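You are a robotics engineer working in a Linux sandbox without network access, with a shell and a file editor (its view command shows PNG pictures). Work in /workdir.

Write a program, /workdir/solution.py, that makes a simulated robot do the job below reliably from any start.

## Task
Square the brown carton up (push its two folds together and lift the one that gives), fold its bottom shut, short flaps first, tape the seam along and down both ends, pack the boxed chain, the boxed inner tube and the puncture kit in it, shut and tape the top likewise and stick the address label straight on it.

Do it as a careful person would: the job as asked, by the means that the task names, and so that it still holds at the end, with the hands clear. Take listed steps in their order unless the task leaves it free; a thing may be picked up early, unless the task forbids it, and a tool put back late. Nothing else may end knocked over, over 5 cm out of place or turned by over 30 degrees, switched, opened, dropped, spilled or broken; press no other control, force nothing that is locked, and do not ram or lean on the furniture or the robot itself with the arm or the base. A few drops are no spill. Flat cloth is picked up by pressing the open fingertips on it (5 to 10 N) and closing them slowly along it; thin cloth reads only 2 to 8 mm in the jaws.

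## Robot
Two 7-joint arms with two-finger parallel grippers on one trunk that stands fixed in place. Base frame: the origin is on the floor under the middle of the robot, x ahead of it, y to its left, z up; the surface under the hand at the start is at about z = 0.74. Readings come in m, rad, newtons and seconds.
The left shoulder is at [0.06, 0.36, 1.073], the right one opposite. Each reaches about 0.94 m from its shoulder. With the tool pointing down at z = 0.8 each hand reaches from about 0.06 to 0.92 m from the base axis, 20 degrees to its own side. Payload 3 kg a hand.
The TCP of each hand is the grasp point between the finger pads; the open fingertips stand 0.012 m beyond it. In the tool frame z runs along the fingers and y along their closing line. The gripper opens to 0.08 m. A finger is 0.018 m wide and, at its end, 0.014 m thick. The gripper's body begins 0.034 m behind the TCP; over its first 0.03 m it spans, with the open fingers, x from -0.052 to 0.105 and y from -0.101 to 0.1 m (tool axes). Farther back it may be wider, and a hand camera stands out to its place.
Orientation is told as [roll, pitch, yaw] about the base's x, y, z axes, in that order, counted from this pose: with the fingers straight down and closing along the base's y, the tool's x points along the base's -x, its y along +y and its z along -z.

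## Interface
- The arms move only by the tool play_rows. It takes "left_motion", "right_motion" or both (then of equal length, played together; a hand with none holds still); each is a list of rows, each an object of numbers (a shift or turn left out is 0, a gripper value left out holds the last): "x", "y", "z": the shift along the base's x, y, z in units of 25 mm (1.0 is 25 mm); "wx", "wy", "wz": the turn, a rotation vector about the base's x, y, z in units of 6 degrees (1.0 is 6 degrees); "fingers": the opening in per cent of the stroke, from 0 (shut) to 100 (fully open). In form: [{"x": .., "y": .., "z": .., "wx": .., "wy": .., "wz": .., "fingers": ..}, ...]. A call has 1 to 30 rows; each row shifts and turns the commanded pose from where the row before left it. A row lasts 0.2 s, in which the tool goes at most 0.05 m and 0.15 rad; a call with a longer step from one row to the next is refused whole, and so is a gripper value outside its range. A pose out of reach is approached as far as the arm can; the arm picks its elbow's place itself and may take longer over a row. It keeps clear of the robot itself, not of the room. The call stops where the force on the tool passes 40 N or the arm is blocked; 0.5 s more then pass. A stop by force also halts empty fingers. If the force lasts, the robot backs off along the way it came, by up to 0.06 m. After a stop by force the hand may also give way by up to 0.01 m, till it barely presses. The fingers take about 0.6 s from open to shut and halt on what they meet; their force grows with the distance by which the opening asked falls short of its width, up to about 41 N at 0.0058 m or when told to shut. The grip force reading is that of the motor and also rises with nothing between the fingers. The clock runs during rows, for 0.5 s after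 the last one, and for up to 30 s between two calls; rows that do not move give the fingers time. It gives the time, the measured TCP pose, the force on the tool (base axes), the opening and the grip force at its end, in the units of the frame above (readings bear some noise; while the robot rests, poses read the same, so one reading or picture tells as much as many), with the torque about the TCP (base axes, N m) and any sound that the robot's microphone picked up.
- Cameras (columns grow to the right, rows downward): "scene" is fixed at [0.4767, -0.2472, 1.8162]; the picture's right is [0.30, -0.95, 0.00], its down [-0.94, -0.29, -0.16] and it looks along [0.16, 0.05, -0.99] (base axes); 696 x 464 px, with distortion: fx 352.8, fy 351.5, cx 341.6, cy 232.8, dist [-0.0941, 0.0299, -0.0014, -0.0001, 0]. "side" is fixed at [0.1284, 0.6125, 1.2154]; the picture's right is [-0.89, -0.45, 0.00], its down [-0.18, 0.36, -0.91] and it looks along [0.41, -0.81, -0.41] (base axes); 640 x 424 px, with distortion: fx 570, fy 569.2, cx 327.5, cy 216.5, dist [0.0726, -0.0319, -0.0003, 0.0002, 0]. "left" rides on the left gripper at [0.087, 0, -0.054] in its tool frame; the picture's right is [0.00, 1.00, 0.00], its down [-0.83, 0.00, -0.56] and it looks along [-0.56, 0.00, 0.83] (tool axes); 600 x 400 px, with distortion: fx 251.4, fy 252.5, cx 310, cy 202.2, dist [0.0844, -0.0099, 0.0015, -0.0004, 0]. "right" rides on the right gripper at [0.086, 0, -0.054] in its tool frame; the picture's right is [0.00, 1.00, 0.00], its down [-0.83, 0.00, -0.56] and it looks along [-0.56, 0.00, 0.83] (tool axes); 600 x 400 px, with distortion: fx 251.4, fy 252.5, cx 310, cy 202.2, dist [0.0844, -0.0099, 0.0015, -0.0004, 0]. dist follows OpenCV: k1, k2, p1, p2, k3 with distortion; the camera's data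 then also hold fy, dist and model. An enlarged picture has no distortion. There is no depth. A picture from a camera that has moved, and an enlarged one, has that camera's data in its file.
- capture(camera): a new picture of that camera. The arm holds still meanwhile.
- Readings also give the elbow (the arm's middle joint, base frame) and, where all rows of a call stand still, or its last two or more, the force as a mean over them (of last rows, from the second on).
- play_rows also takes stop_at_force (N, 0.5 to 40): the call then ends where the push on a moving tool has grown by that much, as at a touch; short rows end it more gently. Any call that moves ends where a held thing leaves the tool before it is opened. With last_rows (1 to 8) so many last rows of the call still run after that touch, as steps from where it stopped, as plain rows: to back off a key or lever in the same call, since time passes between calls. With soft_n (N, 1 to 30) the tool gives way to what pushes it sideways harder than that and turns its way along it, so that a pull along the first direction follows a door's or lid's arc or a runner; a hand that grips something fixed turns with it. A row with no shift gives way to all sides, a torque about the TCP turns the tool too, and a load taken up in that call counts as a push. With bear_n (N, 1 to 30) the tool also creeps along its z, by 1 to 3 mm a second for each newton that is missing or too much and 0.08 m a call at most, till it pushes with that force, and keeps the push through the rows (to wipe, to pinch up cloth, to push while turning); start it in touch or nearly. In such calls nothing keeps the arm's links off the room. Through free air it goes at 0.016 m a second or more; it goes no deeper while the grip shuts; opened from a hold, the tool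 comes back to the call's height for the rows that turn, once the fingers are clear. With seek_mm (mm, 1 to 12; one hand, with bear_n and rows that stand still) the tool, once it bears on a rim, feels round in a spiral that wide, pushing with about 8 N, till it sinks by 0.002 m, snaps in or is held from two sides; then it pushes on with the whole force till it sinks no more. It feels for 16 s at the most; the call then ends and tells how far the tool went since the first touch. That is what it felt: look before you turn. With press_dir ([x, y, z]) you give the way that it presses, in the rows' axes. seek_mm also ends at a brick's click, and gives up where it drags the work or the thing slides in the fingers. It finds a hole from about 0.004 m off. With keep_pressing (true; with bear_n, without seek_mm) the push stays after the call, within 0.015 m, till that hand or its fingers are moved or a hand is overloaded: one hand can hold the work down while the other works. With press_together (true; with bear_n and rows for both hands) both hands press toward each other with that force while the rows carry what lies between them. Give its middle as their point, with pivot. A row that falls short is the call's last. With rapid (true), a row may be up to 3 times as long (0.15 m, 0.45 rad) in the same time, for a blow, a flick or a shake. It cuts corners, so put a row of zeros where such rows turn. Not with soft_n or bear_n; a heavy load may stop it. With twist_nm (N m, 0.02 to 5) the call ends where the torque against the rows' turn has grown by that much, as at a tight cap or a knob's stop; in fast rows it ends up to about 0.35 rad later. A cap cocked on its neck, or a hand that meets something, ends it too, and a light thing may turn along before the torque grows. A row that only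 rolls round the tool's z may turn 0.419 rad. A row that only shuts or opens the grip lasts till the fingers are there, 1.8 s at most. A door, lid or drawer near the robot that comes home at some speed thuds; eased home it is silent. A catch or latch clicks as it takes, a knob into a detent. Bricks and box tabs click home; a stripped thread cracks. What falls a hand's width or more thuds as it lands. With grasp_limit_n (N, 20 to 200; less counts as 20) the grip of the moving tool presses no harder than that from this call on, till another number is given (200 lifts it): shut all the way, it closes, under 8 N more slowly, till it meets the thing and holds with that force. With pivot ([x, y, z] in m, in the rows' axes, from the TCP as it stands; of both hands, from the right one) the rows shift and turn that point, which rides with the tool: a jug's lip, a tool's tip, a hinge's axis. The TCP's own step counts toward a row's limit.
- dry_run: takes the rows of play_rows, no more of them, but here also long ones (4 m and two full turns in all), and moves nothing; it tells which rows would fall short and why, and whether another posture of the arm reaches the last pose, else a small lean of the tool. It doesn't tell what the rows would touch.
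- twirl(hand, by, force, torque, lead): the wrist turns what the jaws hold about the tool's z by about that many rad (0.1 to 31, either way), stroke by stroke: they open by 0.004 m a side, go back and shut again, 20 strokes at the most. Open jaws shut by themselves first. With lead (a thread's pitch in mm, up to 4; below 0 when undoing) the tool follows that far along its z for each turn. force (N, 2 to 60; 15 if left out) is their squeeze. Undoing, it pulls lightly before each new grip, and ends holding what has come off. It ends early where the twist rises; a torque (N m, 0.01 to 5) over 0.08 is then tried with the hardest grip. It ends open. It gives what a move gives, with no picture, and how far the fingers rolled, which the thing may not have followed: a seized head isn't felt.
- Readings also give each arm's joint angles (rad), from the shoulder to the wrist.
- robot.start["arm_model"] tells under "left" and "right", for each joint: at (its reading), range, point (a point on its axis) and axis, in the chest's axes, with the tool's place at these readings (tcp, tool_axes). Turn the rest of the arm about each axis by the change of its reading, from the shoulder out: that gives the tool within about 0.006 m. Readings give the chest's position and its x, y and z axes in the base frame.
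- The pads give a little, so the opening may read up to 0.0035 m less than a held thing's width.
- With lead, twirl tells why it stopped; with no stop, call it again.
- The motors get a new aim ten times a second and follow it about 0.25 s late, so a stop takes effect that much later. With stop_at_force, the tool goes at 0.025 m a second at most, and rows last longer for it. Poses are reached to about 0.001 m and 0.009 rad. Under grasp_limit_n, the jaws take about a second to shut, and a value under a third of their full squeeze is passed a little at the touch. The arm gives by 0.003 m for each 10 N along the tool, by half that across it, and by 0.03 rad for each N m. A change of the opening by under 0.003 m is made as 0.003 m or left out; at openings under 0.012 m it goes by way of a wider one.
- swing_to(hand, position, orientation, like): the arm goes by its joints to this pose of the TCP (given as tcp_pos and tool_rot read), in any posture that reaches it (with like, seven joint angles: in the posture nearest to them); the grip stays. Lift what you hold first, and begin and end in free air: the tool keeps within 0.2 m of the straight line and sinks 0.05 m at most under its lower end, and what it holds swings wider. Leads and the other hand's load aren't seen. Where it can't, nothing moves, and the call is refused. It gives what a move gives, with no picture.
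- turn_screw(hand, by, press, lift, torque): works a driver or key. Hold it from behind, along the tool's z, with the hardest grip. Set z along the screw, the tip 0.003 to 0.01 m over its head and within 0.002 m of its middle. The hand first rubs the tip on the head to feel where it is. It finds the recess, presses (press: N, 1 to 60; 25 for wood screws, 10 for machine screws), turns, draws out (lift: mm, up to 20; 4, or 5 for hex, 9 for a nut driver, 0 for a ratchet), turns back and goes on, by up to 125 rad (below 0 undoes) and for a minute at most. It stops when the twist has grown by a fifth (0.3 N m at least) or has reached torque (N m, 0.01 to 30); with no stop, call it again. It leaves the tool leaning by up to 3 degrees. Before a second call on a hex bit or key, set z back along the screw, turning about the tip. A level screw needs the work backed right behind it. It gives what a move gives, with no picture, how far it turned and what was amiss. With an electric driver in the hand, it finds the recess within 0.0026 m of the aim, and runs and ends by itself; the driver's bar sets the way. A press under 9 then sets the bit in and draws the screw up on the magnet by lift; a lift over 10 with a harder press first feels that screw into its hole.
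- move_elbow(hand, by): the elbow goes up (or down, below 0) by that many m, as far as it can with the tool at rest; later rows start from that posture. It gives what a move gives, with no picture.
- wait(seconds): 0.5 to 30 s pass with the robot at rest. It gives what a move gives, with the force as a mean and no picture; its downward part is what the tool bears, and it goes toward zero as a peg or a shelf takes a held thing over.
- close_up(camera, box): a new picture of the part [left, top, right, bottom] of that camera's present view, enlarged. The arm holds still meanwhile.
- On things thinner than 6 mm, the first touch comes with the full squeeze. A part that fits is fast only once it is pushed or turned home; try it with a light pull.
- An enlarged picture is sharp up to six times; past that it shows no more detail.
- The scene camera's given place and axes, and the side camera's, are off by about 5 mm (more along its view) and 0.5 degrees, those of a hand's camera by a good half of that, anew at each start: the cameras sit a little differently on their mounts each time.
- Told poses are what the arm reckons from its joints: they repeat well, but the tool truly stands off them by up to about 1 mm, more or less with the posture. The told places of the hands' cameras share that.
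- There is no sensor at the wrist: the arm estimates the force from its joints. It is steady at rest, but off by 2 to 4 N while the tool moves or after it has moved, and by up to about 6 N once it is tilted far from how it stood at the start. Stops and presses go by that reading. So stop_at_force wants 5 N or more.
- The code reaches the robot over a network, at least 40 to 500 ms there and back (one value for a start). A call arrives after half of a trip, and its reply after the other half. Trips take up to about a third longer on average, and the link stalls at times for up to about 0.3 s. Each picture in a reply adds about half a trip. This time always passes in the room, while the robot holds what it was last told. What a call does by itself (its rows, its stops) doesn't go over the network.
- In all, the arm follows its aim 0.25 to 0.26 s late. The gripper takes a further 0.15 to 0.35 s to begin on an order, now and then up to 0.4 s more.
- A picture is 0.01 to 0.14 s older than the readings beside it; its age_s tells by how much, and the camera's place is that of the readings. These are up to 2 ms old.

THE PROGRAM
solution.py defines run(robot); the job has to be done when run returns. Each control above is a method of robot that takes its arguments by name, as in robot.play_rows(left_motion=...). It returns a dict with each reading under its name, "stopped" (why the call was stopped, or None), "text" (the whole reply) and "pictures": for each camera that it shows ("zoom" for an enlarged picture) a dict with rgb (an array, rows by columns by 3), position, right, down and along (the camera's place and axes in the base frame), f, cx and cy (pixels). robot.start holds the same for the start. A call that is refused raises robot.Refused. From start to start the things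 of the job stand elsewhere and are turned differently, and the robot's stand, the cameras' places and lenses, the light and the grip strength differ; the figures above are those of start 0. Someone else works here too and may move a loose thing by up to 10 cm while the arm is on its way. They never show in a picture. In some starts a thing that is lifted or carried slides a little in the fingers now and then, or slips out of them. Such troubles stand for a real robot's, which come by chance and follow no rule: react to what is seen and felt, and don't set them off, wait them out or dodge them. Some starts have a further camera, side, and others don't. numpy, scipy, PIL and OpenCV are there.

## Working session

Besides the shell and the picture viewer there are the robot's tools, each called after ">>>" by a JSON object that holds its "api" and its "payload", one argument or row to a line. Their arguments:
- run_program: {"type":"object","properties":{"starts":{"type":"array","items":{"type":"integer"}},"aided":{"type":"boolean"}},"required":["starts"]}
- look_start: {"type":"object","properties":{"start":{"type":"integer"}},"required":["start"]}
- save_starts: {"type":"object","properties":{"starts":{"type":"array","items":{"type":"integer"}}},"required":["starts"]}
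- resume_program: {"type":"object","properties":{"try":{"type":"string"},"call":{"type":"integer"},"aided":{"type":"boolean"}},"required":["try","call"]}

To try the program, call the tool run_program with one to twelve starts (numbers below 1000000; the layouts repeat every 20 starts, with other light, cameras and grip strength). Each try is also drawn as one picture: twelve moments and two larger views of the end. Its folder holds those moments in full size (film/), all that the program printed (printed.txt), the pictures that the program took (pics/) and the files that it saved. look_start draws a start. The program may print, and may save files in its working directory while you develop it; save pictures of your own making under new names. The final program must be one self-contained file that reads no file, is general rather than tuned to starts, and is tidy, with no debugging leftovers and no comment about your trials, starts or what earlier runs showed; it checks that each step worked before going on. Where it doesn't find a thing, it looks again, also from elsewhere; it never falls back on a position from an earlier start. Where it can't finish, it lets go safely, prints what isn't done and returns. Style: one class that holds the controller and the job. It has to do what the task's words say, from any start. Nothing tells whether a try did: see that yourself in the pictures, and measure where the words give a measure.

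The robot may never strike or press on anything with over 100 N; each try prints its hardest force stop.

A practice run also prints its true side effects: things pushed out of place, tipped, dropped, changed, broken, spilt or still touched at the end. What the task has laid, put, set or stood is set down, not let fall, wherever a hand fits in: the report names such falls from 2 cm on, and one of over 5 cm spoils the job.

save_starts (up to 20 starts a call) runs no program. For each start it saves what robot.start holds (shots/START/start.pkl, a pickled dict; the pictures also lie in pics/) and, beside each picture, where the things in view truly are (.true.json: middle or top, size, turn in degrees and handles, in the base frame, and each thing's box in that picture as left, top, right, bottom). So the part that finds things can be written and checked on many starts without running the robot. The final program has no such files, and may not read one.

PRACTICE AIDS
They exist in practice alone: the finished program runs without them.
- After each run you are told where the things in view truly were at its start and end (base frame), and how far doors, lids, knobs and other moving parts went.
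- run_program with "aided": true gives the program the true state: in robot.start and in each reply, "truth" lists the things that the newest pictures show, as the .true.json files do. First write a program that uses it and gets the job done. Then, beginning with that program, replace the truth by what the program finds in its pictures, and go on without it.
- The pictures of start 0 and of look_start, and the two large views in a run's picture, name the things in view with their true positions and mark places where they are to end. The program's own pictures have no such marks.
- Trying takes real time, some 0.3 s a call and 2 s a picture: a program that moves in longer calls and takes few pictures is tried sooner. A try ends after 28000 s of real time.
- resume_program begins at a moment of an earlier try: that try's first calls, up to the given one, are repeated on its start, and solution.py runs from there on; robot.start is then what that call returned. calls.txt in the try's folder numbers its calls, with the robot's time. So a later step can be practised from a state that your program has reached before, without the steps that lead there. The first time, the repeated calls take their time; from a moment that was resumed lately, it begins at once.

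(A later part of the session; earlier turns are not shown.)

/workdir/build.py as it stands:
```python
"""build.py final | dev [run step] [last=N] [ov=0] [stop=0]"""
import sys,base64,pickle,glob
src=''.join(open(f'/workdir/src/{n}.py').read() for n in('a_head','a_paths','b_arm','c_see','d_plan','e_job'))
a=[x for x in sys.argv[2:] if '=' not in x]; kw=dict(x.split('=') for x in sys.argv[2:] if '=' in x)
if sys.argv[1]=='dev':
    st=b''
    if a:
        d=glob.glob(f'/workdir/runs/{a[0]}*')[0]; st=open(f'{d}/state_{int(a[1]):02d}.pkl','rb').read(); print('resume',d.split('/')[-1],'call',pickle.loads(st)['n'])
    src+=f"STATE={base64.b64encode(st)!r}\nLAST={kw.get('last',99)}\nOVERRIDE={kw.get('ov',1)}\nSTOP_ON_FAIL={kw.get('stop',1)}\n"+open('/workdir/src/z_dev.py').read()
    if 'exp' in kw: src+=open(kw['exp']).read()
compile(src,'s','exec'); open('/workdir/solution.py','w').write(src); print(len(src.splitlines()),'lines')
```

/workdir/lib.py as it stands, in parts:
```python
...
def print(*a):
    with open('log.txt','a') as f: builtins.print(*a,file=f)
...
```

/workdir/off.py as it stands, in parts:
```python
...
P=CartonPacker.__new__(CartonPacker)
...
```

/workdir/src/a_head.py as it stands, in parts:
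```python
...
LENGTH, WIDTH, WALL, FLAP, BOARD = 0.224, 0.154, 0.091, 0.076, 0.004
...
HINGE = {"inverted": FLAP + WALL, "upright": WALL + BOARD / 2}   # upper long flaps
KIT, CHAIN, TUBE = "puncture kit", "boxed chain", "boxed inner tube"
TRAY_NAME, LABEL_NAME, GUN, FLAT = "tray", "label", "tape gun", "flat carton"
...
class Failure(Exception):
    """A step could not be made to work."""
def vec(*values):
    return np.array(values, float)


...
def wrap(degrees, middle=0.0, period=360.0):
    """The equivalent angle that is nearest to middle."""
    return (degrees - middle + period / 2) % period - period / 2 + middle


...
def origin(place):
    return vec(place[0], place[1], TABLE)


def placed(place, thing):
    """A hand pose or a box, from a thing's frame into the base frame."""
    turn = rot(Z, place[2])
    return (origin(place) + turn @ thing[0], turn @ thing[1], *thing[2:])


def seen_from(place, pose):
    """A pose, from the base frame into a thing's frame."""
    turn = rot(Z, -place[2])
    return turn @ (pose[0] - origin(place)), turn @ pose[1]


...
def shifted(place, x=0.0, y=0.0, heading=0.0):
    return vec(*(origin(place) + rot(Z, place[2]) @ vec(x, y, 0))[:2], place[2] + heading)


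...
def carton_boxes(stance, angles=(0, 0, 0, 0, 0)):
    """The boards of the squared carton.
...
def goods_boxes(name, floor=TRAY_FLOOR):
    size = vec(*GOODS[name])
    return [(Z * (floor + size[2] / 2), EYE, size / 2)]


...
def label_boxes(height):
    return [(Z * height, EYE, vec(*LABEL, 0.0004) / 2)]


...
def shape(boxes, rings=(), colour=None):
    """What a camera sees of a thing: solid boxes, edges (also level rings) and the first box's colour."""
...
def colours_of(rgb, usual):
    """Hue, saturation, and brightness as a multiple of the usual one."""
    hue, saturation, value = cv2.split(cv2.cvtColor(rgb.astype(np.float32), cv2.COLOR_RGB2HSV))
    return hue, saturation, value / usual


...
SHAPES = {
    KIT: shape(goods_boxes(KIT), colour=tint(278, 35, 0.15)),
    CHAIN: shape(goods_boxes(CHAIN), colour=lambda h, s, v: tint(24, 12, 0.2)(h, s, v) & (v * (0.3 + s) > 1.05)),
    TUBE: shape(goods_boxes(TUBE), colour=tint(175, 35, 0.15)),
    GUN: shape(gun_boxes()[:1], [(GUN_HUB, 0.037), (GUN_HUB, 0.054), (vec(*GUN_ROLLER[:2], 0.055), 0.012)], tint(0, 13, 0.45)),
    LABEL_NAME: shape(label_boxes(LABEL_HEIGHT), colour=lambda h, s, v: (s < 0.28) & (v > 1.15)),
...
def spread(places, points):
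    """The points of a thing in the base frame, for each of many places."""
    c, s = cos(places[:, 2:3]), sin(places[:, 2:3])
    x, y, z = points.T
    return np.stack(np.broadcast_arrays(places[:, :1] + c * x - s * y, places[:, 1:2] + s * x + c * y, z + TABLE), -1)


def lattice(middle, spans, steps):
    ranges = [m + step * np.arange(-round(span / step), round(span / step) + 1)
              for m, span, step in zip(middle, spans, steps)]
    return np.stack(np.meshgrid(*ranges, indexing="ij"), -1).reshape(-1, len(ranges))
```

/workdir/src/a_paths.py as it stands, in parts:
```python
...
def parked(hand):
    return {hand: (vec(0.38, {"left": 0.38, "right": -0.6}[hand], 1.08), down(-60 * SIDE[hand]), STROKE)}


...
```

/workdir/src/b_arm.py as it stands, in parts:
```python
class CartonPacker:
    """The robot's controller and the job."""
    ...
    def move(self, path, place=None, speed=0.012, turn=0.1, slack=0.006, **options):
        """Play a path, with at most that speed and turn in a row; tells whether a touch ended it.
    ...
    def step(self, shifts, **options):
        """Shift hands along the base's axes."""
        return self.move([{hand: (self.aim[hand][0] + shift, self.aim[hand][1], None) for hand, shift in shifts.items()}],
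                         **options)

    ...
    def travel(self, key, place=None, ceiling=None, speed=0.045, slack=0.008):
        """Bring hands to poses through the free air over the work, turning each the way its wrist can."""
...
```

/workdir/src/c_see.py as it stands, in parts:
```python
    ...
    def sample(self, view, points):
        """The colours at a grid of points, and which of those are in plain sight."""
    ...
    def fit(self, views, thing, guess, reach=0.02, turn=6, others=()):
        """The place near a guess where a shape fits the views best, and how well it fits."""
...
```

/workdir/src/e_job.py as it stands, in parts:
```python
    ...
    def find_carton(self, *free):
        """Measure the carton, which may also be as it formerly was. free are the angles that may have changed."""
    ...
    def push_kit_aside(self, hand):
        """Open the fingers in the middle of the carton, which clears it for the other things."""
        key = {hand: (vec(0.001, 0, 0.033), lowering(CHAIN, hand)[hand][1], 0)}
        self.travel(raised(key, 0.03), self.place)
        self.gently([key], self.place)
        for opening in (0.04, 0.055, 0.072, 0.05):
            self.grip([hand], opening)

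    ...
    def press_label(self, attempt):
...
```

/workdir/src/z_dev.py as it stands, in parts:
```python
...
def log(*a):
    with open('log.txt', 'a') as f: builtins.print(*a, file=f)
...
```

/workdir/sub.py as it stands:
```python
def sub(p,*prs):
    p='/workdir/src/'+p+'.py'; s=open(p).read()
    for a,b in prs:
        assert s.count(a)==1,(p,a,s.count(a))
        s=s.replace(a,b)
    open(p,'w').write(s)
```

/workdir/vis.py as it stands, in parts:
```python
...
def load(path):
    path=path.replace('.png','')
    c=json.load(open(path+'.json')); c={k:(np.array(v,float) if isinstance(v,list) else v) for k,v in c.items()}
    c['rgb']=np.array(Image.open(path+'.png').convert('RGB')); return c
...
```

View /workdir/v/a.png

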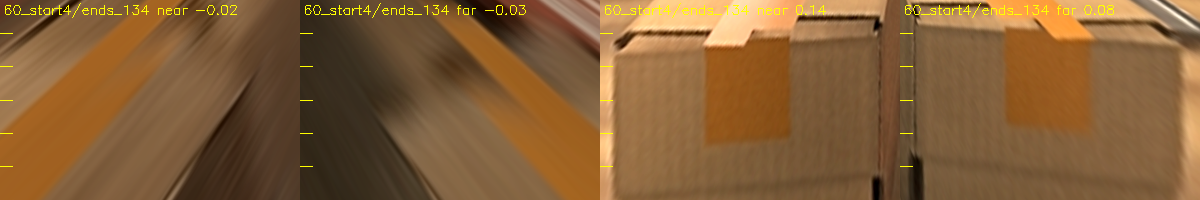

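```bash
cd /workdir && grep -H "left the tool\|~moved" runs/05[0-9]_*/log.txt | grep -v "boxed.*0\.[5-6][0-9]*, -0\.[01]\|kit \[0\.[5-6][0-9]*, -0\.[01]" | cut -c1-200 | head -30; grep -H "rec\[.*flat" runs/05[89]_*/log.txt | cut -c1-120 | head -50
```

```text
runs/058_start1/log.txt:   stop call 160 travel: stopped in row 5 (right hand): the held thing left the tool; the commanded pose is now the measured one
runs/058_start1/log.txt:   FAIL Failure('stopped in row 5 (right hand): the held thing left the tool; the commanded pose is now the measured one') ['f:1645', 'tape:1343', 'travel:613', 'move:560']
runs/058_start8/log.txt:   stop call 259 travel: stopped in row 1 (right hand): the held thing left the tool; the commanded pose is now the measured one
runs/058_start8/log.txt:   FAIL Failure('stopped in row 1 (right hand): the held thing left the tool; the commanded pose is now the measured one') ['f:1645', 'tape:1343', 'travel:613', 'move:560']
runs/059_start9/log.txt:   stop call 219 travel: stopped in row 5 (left hand): the held thing left the tool; the commanded pose is now the measured one
runs/059_start9/log.txt:   FAIL stopped in row 5 (left hand): the held thing left the tool; the commanded pose is now the  ['f:1682', 'pack:1461', 'travel:629', 'move:570']
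runs/059_start9/log.txt:   stop call 369 travel: stopped in row 20 (right hand): the held thing left the tool; the commanded pose is now the measured one
runs/058_start0/log.txt:   rec[31] flat carton (0.496,-0.257,-10.2) q0.32 err [-2.4  1.2 -0.2]
runs/058_start1/log.txt:   rec[31] flat carton (0.660,-0.131,-27.8) q0.29 err [-2.2  4.5 -0.8]
runs/058_start1/log.txt:   rec[39] flat carton (0.599,-0.161,1.0) q0.30 err [3.2 3.4 0. ]
runs/058_start2/log.txt:   rec[20] flat carton (0.515,-0.149,-4.7) q0.31 err [-0.7  1.5 -0.7]
runs/058_start3/log.txt:   rec[32] flat carton (0.612,-0.137,27.1) q0.30 err [-0.2 -0.4  0.1]
runs/058_start3/log.txt:   rec[40] flat carton (0.554,-0.159,12.1) q0.29 err [-2.5  0.6  0.1]
runs/058_start3/log.txt:   rec[48] flat carton (0.543,-0.162,6.7) q0.31 err [-1.9  0.4 -0.3]
runs/058_start4/log.txt:   rec[31] flat carton (0.535,-0.192,-12.8) q0.32 err [-3.   2.1 -0.8]
runs/058_start5/log.txt:   rec[31] flat carton (0.426,-0.225,-17.5) q0.32 err [-2.5  0.7  0.5]
runs/058_start6/log.txt:   rec[31] flat carton (0.633,-0.181,-8.1) q0.30 err [-1.5  1.5 -0.1]
runs/058_start6/log.txt:   rec[39] flat carton (0.583,-0.203,-4.2) q0.32 err [-1.3  1.5 -0.2]
runs/058_start8/log.txt:   rec[20] flat carton (0.530,-0.080,-0.0) q0.29 err [-0. -0. -1.]
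runs/059_start0/log.txt:   rec[31] flat carton (0.496,-0.256,-10.2) q0.31 err [-2.4  1.9 -0.2]
runs/059_start1/log.txt:   rec[31] flat carton (0.661,-0.133,-27.6) q0.30 err [-0.8  3.1 -0.6]
runs/059_start1/log.txt:   rec[39] flat carton (0.591,-0.160,1.0) q0.29 err [-2.8  3.   0. ]
runs/059_start11/log.txt:   rec[31] flat carton (0.558,-0.108,-18.9) q0.29 err [-0.7  1.   0.1]
runs/059_start11/log.txt:   rec[39] flat carton (0.511,-0.121,-3.6) q0.31 err [-1.7  0.1  0.4]
runs/059_start12/log.txt:   rec[31] flat carton (0.475,-0.195,3.6) q0.28 err [-1.5 -1.7 -0.4]
runs/059_start12/log.txt:   rec[39] flat carton (0.453,-0.217,-4.1) q0.27 err [-0.3 -1.7 -0.1]
runs/059_start2/log.txt:   rec[20] flat carton (0.519,-0.150,-4.4) q0.31 err [ 3.4  0.8 -0.4]
runs/059_start4/log.txt:   rec[31] flat carton (0.537,-0.194,-12.1) q0.31 err [-1.7  0.8 -0.1]
runs/059_start6/log.txt:   rec[31] flat carton (0.632,-0.181,-8.4) q0.29 err [-2.7  0.8 -0.4]
runs/059_start6/log.txt:   rec[39] flat carton (0.595,-0.215,1.3) q0.32 err [-0.8  1.7  0.3]
runs/059_start9/log.txt:   rec[31] flat carton (0.468,-0.140,-0.4) q0.30 err [-3.1 -1.1 -0.4]
runs/059_start9/log.txt:   rec[39] flat carton (0.471,-0.173,-13.5) q0.29 err [-1.8  0.3  0.5]
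```

```bash
cd /workdir && cat off.py vv.py; for r in 058_start3 058_start5 058_start8 059_start11 059_start12; do echo $r; sed -n '/^\[9\]/,/^\[12\]/p' runs/$r/log.txt | grep "see\|^\[" | cut -c1-70 | tr '\n' '|'; echo; done
```

```text
import pickle,glob,sys,time
exec(''.join(open(f'/workdir/src/{n}.py').read() for n in('a_head','a_paths','b_arm','c_see','d_plan','e_job')))
P=CartonPacker.__new__(CartonPacker)
np.set_printoptions(precision=1,suppress=True,linewidth=200)
"""vv.py out scale view.pkl ... : crop round the carton"""
import pickle,sys,numpy as np,cv2
from types import SimpleNamespace
exec(open('/workdir/src/a_head.py').read())
tiles=[]
for f in sys.argv[3:]:
    d=pickle.load(open(f,'rb')); c=origin(d[2])+Z*.09
    for v in d[0]:
        p=(c-v.eye)@(v.axes@v.lens.T); u,w=(p[:2]/p[2]).astype(int)
        im=cv2.getRectSubPix(v.rgb,(int(sys.argv[2].split(",")[1]) if "," in sys.argv[2] else 250,200),(float(u),float(w))); s=float(sys.argv[2].split(",")[0])
        im=cv2.resize(im,None,fx=s,fy=s,interpolation=cv2.INTER_CUBIC); cv2.putText(im,f[-22:],(3,14),0,.45,(255,255,0),1); tiles.append(im)
n=4 if len(tiles)>4 else 2
while len(tiles)%n: tiles.append(tiles[0]*0)
cv2.imwrite(sys.argv[1],np.vstack([np.hstack(tiles[i:i+n]) for i in range(0,len(tiles),n)])[...,::-1])
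058_start3
[9] pack the puncture kit call 204 t497 real 710|   see[216] upright r0.018 (0.613,-0.139,4.0) [  0   0 -77 -78   0] q0|   see[242] upright r0.018 (0.613,-0.139,4.0) [  0   0 -77 -78   0] q0|[10] pack the boxed inner tube call 242 t585 real 808|   see[259] upright r0.018 (0.613,-0.139,4.0) [  0   0 -77 -78   0] q0|[11] pack the boxed chain call 259 t616 real 839|   see[276] upright r0.018 (0.609,-0.139,3.8) [  0   0 -77 -78   0] q0|[12] fold the short top flaps call 276 t648 real 865|
058_start5
[9] pack the puncture kit call 176 t438 real 621|   see[188] upright r0.018 (0.623,-0.142,-26.5) [  0   0 -78 -78   3] |   see[212] upright r0.018 (0.623,-0.142,-26.7) [  0   0 -78 -78   3] |[10] pack the boxed inner tube call 212 t528 real 760|   see[229] upright r0.018 (0.623,-0.142,-26.7) [  0   0 -78 -78   3] |[11] pack the boxed chain call 229 t559 real 791|   see[246] upright r0.018 (0.623,-0.142,-26.5) [  0   0 -78 -78   3] |[12] fold the short top flaps call 246 t589 real 822|
058_start8
[9] pack the puncture kit call 156 t426 real 592|   see[168] upright r0.018 (0.641,-0.033,-21.0) [  0   0 -78 -77   4] |   see[192] upright r0.018 (0.641,-0.033,-20.8) [  0   0 -78 -77   4] |[10] pack the boxed inner tube call 192 t521 real 717|   see[209] upright r0.018 (0.641,-0.033,-20.5) [  0   0 -78 -77   4] |[11] pack the boxed chain call 209 t556 real 748|   see[226] upright r0.018 (0.641,-0.033,-20.8) [  0   0 -78 -77   4] |[12] fold the short top flaps call 226 t590 real 780|
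059_start11
[9] pack the puncture kit call 177 t442 real 642|   see[189] upright r0.018 (0.609,-0.124,-0.9) [  0   0 -78 -77   0] q|   see[213] upright r0.018 (0.608,-0.124,-0.9) [  0   0 -78 -77   0] q|[10] pack the boxed inner tube call 213 t532 real 762|   see[230] upright r0.018 (0.608,-0.124,-0.9) [  0   0 -78 -77   0] q|[11] pack the boxed chain call 230 t563 real 788|   see[247] upright r0.018 (0.608,-0.124,-0.9) [  0   0 -78 -77   0] q|[12] fold the short top flaps call 247 t592 real 813|
059_start12
[9] pack the puncture kit call 250 t633 real 822|   see[262] upright r0.018 (0.610,-0.128,-25.9) [  0   0 -78 -78   0] |   see[286] upright r0.018 (0.615,-0.131,-25.9) [  0   0 -78 -78   0] |[10] pack the boxed inner tube call 286 t725 real 926|   see[303] upright r0.018 (0.609,-0.128,-25.9) [  0   0 -78 -78   0] |[11] pack the boxed chain call 303 t756 real 956|   see[320] upright r0.018 (0.615,-0.131,-25.9) [  0   0 -78 -78   0] |[12] fold the short top flaps call 320 t787 real 982|
```

```bash
cd /workdir && python3 vv.py v/a.png 1.4,240 runs/058_start3/view_{242,259,276}.pkl runs/059_start12/view_{286,303,320}.pkl
```

```text
(no output)
```

View /workdir/v/a.png

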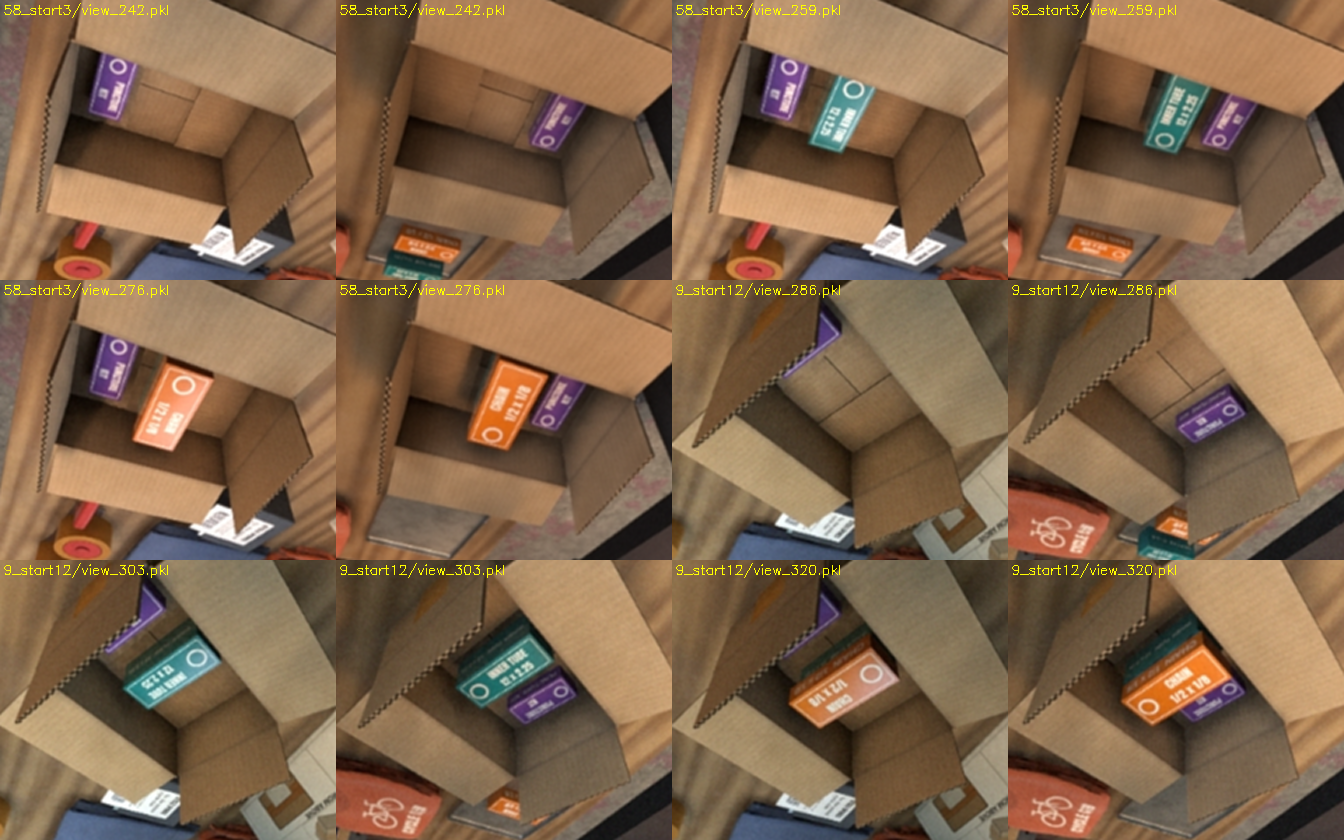

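```bash
cd /workdir && cat > t_in.py <<'E'
exec(open('off.py').read())
np.set_printoptions(precision=2)
sets={'058_start3':(216,242,259,276),'058_start5':(188,212,229,246),'058_start8':(168,192,209,226),'059_start11':(189,213,230,247),'059_start12':(262,286,303,320),'059_start9':(187,211,249,266)}
for r,ns in sets.items():
  for n in ns:
    views,stance,guess,angles,free,tr,things,clutter=pickle.load(open(f'runs/{r}/view_{n:03d}.pkl','rb'))
    place=tr[0]; out=[]
    for name,x,floor in((KIT,-.066,.008),(TUBE,0,.005),(CHAIN,0,.05)):
        mouth=spread(place[None],lattice((0,0,WALL),(.1,.068,0),(.003,.003,1)))
        sh=[]
        for v in views:
            rgb,seen=P.sample(v,mouth); sh.append((SHAPES[name].colour(*colours_of(rgb,np.median(v.rgb[::8,::8].max(-1))))&seen).mean())
        t0=time.time()
        p,q=P.fit(views,shape(goods_boxes(name,floor),colour=SHAPES[name].colour),shifted(place,x,0,90),.025,15,[placed(place,b) for b in carton_boxes('upright',angles)])
        out.append(f"{max(sh):.3f} q{q:.2f} {np.round(seen_from(place,(origin(p),EYE))[0][:2]*1000)} {p[2]-place[2]-90:.0f}")
    print(r,n,' | '.join(out),f'{time.time()-t0:.1f}s')
E
python3 t_in.py; grep "see\[\(286\|303\|320\|262\)" runs/059_start12/log.txt
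```

```text
058_start3 216 0.000 q0.10 [-85.  -3.] -1 | 0.000 q0.07 [ 15. -20.] 3 | 0.083 q0.16 [-18. -10.] 2 0.1s
058_start3 242 0.064 q0.58 [-67.   0.] 2 | 0.000 q0.07 [-27.  19.] 3 | 0.143 q0.15 [-10.  -9.] 2 0.1s
058_start3 259 0.067 q0.60 [-67.   0.] 1 | 0.104 q0.57 [3. 1.] 0 | 0.040 q0.11 [6. 8.] 0 0.1s
058_start3 276 0.058 q0.64 [-67.   0.] 1 | 0.000 q0.15 [ 17. -33.] 1 | 0.231 q0.60 [ 4. -2.] 0 0.1s
058_start5 188 0.000 q0.10 [-56. -14.] 3 | 0.000 q0.08 [ 32. -10.] 2 | 0.160 q0.20 [ 36. -14.] 3 0.1s
058_start5 212 0.099 q0.57 [-68.  -3.] 1 | 0.000 q0.09 [-12.  -8.] 2 | 0.137 q0.22 [-32.   4.] 1 0.1s
058_start5 229 0.103 q0.60 [-69.  -3.] 1 | 0.144 q0.56 [ 1. -1.] 1 | 0.028 q0.24 [25. -8.] -1 0.1s
058_start5 246 0.049 q0.44 [-67.  -3.] 2 | 0.023 q0.23 [14. -7.] 0 | 0.230 q0.59 [2. 0.] 1 0.1s
058_start8 168 0.000 q0.10 [-77.  14.] 3 | 0.000 q0.08 [-14.  11.] 2 | 0.157 q0.15 [ 25. -12.] 2 0.1s
058_start8 192 0.108 q0.54 [-71.  -3.] 0 | 0.000 q0.09 [-32.  11.] 1 | 0.141 q0.08 [-29.  -6.] 1 0.1s
058_start8 209 0.105 q0.59 [-71.  -3.] 0 | 0.164 q0.55 [-1.  2.] 1 | 0.036 q0.14 [ 7. -0.] 0 0.1s
058_start8 226 0.062 q0.38 [-71.  -3.] 0 | 0.032 q0.14 [-19.  17.] 1 | 0.235 q0.60 [-0.  2.] 1 0.1s
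059_start11 189 0.000 q0.09 [-91.  10.] 3 | 0.000 q0.06 [ 2. -5.] 2 | 0.166 q0.13 [-18.  14.] 4 0.1s
059_start11 213 0.068 q0.56 [-71.   1.] 1 | 0.000 q0.06 [-2. 17.] 0 | 0.101 q0.13 [15. 15.] -1 0.1s
059_start11 230 0.073 q0.58 [-71.   1.] 1 | 0.114 q0.51 [-1.  1.] 0 | 0.022 q0.12 [3. 8.] -1 0.1s
059_start11 247 0.067 q0.58 [-71.   1.] 0 | 0.000 q0.12 [-8. 20.] 0 | 0.229 q0.55 [-1.  1.] 0 0.1s
059_start12 262 0.000 q0.10 [-79. -12.] 3 | 0.000 q0.08 [-11.  -9.] 2 | 0.168 q0.18 [ 37. -13.] 1 0.1s
059_start12 286 0.109 q0.56 [-72.  -0.] 1 | 0.000 q0.09 [-16.  -8.] 1 | 0.151 q0.09 [-32.  -7.] 1 0.1s
059_start12 303 0.110 q0.55 [-72.  -0.] 0 | 0.171 q0.58 [5. 1.] 1 | 0.009 q0.14 [28. -5.] 1 0.1s
059_start12 320 0.059 q0.43 [-72.   0.] 1 | 0.053 q0.12 [-22.   8.] -2 | 0.230 q0.60 [-1.  1.] 1 0.1s
059_start9 187 0.000 q0.11 [-80. -14.] 2 | 0.000 q0.08 [-11.  -8.] 2 | 0.179 q0.16 [ 34. -15.] 3 0.1s
059_start9 211 0.098 q0.59 [-69.   2.] -1 | 0.000 q0.09 [-33.   1.] 2 | 0.132 q0.10 [-34.  -4.] -1 0.1s
059_start9 249 0.104 q0.62 [-69.   2.] -1 | 0.165 q0.60 [2. 2.] 0 | 0.011 q0.12 [25. -4.] -1 0.1s
059_start9 266 0.048 q0.47 [-69.   1.] 0 | 0.033 q0.15 [-19.   7.] -1 | 0.236 q0.64 [ 1. -0.] -1 0.1s
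   see[262] upright r0.018 (0.610,-0.128,-25.9) [  0   0 -78 -78   0] q0.32 dguess [ 0  6 -2] | err [-2.   1.2  0.1] true [ -0.  -0. -79. -79.  -2.] 1s
   see[286] upright r0.018 (0.615,-0.131,-25.9) [  0   0 -78 -78   0] q0.32 dguess [ 5 -3  0] | err [ 3.  -1.3  0.1] true [ -0.  -0. -79. -79.  -2.] 1s
   see[303] upright r0.018 (0.609,-0.128,-25.9) [  0   0 -78 -78   0] q0.30 dguess [-6  3  0] | err [-2.7  1.2  0.1] true [ -0.  -0. -79. -79.  -2.] 1s
   see[320] upright r0.018 (0.615,-0.131,-25.9) [  0   0 -78 -78   0] q0.30 dguess [ 6 -3  0] | err [ 3.4 -1.   0.1] true [ -0.  -0. -79. -79.  -2.] 2s
```

```bash
cd /workdir && python3 - <<'E'
from sub import sub
sub('e_job',
('''    def pack(self, name, attempt):
        for tries in range(4):
''','''    def is_packed(self, name):
        """Whether a thing is to be seen in the carton, on its floor or on another thing."""
        views = self.find_carton()
        walls = [placed(self.place, box) for box in carton_boxes(self.stance, self.angles)]
        for reach, floor, x in itertools.product((0.025, 0.06), (0.006, 0.05), (0, -0.06)):
            thing = shape(goods_boxes(name, floor), colour=SHAPES[name].colour)
            place, quality = self.fit(views, thing, shifted(self.place, x, 0, 90), reach, 600 * reach, walls)
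            if quality > 0.36 and (abs(seen_from(self.place, (origin(place), EYE))[0]) < (0.1, 0.04, 1)).all():
                return True
        return False

    def pack(self, name, attempt):
        if not (attempt and self.is_packed(name)):
            self.put_in(name)
            if not self.is_packed(name):
                raise Failure(f"the {name} is not in the carton")
        del self.things[name]

    def put_in(self, name):
        for _ in range(4):
'''),
('''        del self.load[hand], self.things[name]
        self.step({hand: Z * 0.04}, speed=0.01)
        if name == KIT:
            self.push_kit_aside(hand)
        self.find_carton()
''','''        del self.load[hand]
        self.step({hand: Z * 0.04}, speed=0.01)
        if name == KIT:
            self.push_kit_aside(hand)
'''),
('''    def stick_label(self, attempt):
        top, peel''','''    def lay_label(self):
        """Peel the label off the feeder and lay it on the carton."""
        top, peel'''),
('''    def press_label(self, attempt):
        top = HINGE["upright"] + BOARD / 2
        views = self.find_carton()
        label, quality = self.fit(views, shape(label_boxes(top)), shifted(self.place, -0.007, -0.036), 0.04, 15)
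        if quality < 0.3:
            raise Failure("the label does not lie on the carton")
''','''    def find_label(self):
        """The label's place on the carton, or None."""
        views, thing = self.find_carton(), shape(label_boxes(HINGE["upright"] + BOARD / 2), colour=SHAPES[LABEL_NAME].colour)
        label, quality = self.fit(views, thing, shifted(self.place, -0.007, -0.036), 0.04, 15)
        return label if quality > 0.3 else None

    def stick_label(self, attempt):
        top, label = HINGE["upright"] + BOARD / 2, self.find_label() if attempt else None
        if label is None:
            self.lay_label()
            label = self.find_label()
        if label is None:
            raise Failure("the label does not lie on the carton")
'''),
('''        self.move(dabs[1:], label, 0.006)
        self.travel(parked("right"))
''','''        self.move(dabs[1:], label, 0.006)
        label = self.find_label()
        if label is None or abs(wrap(label[2] - self.place[2], 0, 180)) > 8:
            raise Failure("the label is not straight on the carton")
        self.travel(parked("left") | parked("right"))
'''),
('''                ("put the label on", self.stick_label),
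                ("press the label down", self.press_label)]''','''                ("stick the label on", self.stick_label)]'''))
sub('z_dev',('''    def best_place(self, jobs):''','''    def find_label(self):
        l = CartonPacker.find_label(self); t = self.fresh.get('address label', {}); log('   label', None if l is None else (np.round(seen_from(self.place, (origin(l), EYE))[0][:2] * 1000), round(wrap(l[2] - self.place[2], 0, 180), 1)), t.get('centre'), t.get('yaw'), t.get('tilt')); return l
    def is_packed(self, name):
        ok = CartonPacker.is_packed(self, name); t = self.fresh.get(name); log('   packed', ok, t and (np.round(seen_from(self.place, (vec(*t['centre']), EYE))[0] * 1000), round(wrap(t['yaw'] - self.place[2], 90, 180)), t['tilt'])); return ok
    def best_place(self, jobs):'''))
E
cat lg.sh; python3 build.py dev ov=0 stop=0
```

```text
#!/bin/bash
# lg.sh run : brief logs
for d in /workdir/runs/$1*; do echo "== $(basename $d)"; grep -v '^   room\|^   swing\|^   plan\|^   rec.*err\|^   see\|^      former\|^   gun\|^   lag\|^   sag' $d/log.txt | cat - <(grep 'BAD' $d/log.txt) | awk '/^\[/{s=$1; next} {print s,$0}' | sed 's/  */ /g' | cut -c1-${2:-210}; done
1732 lines
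```

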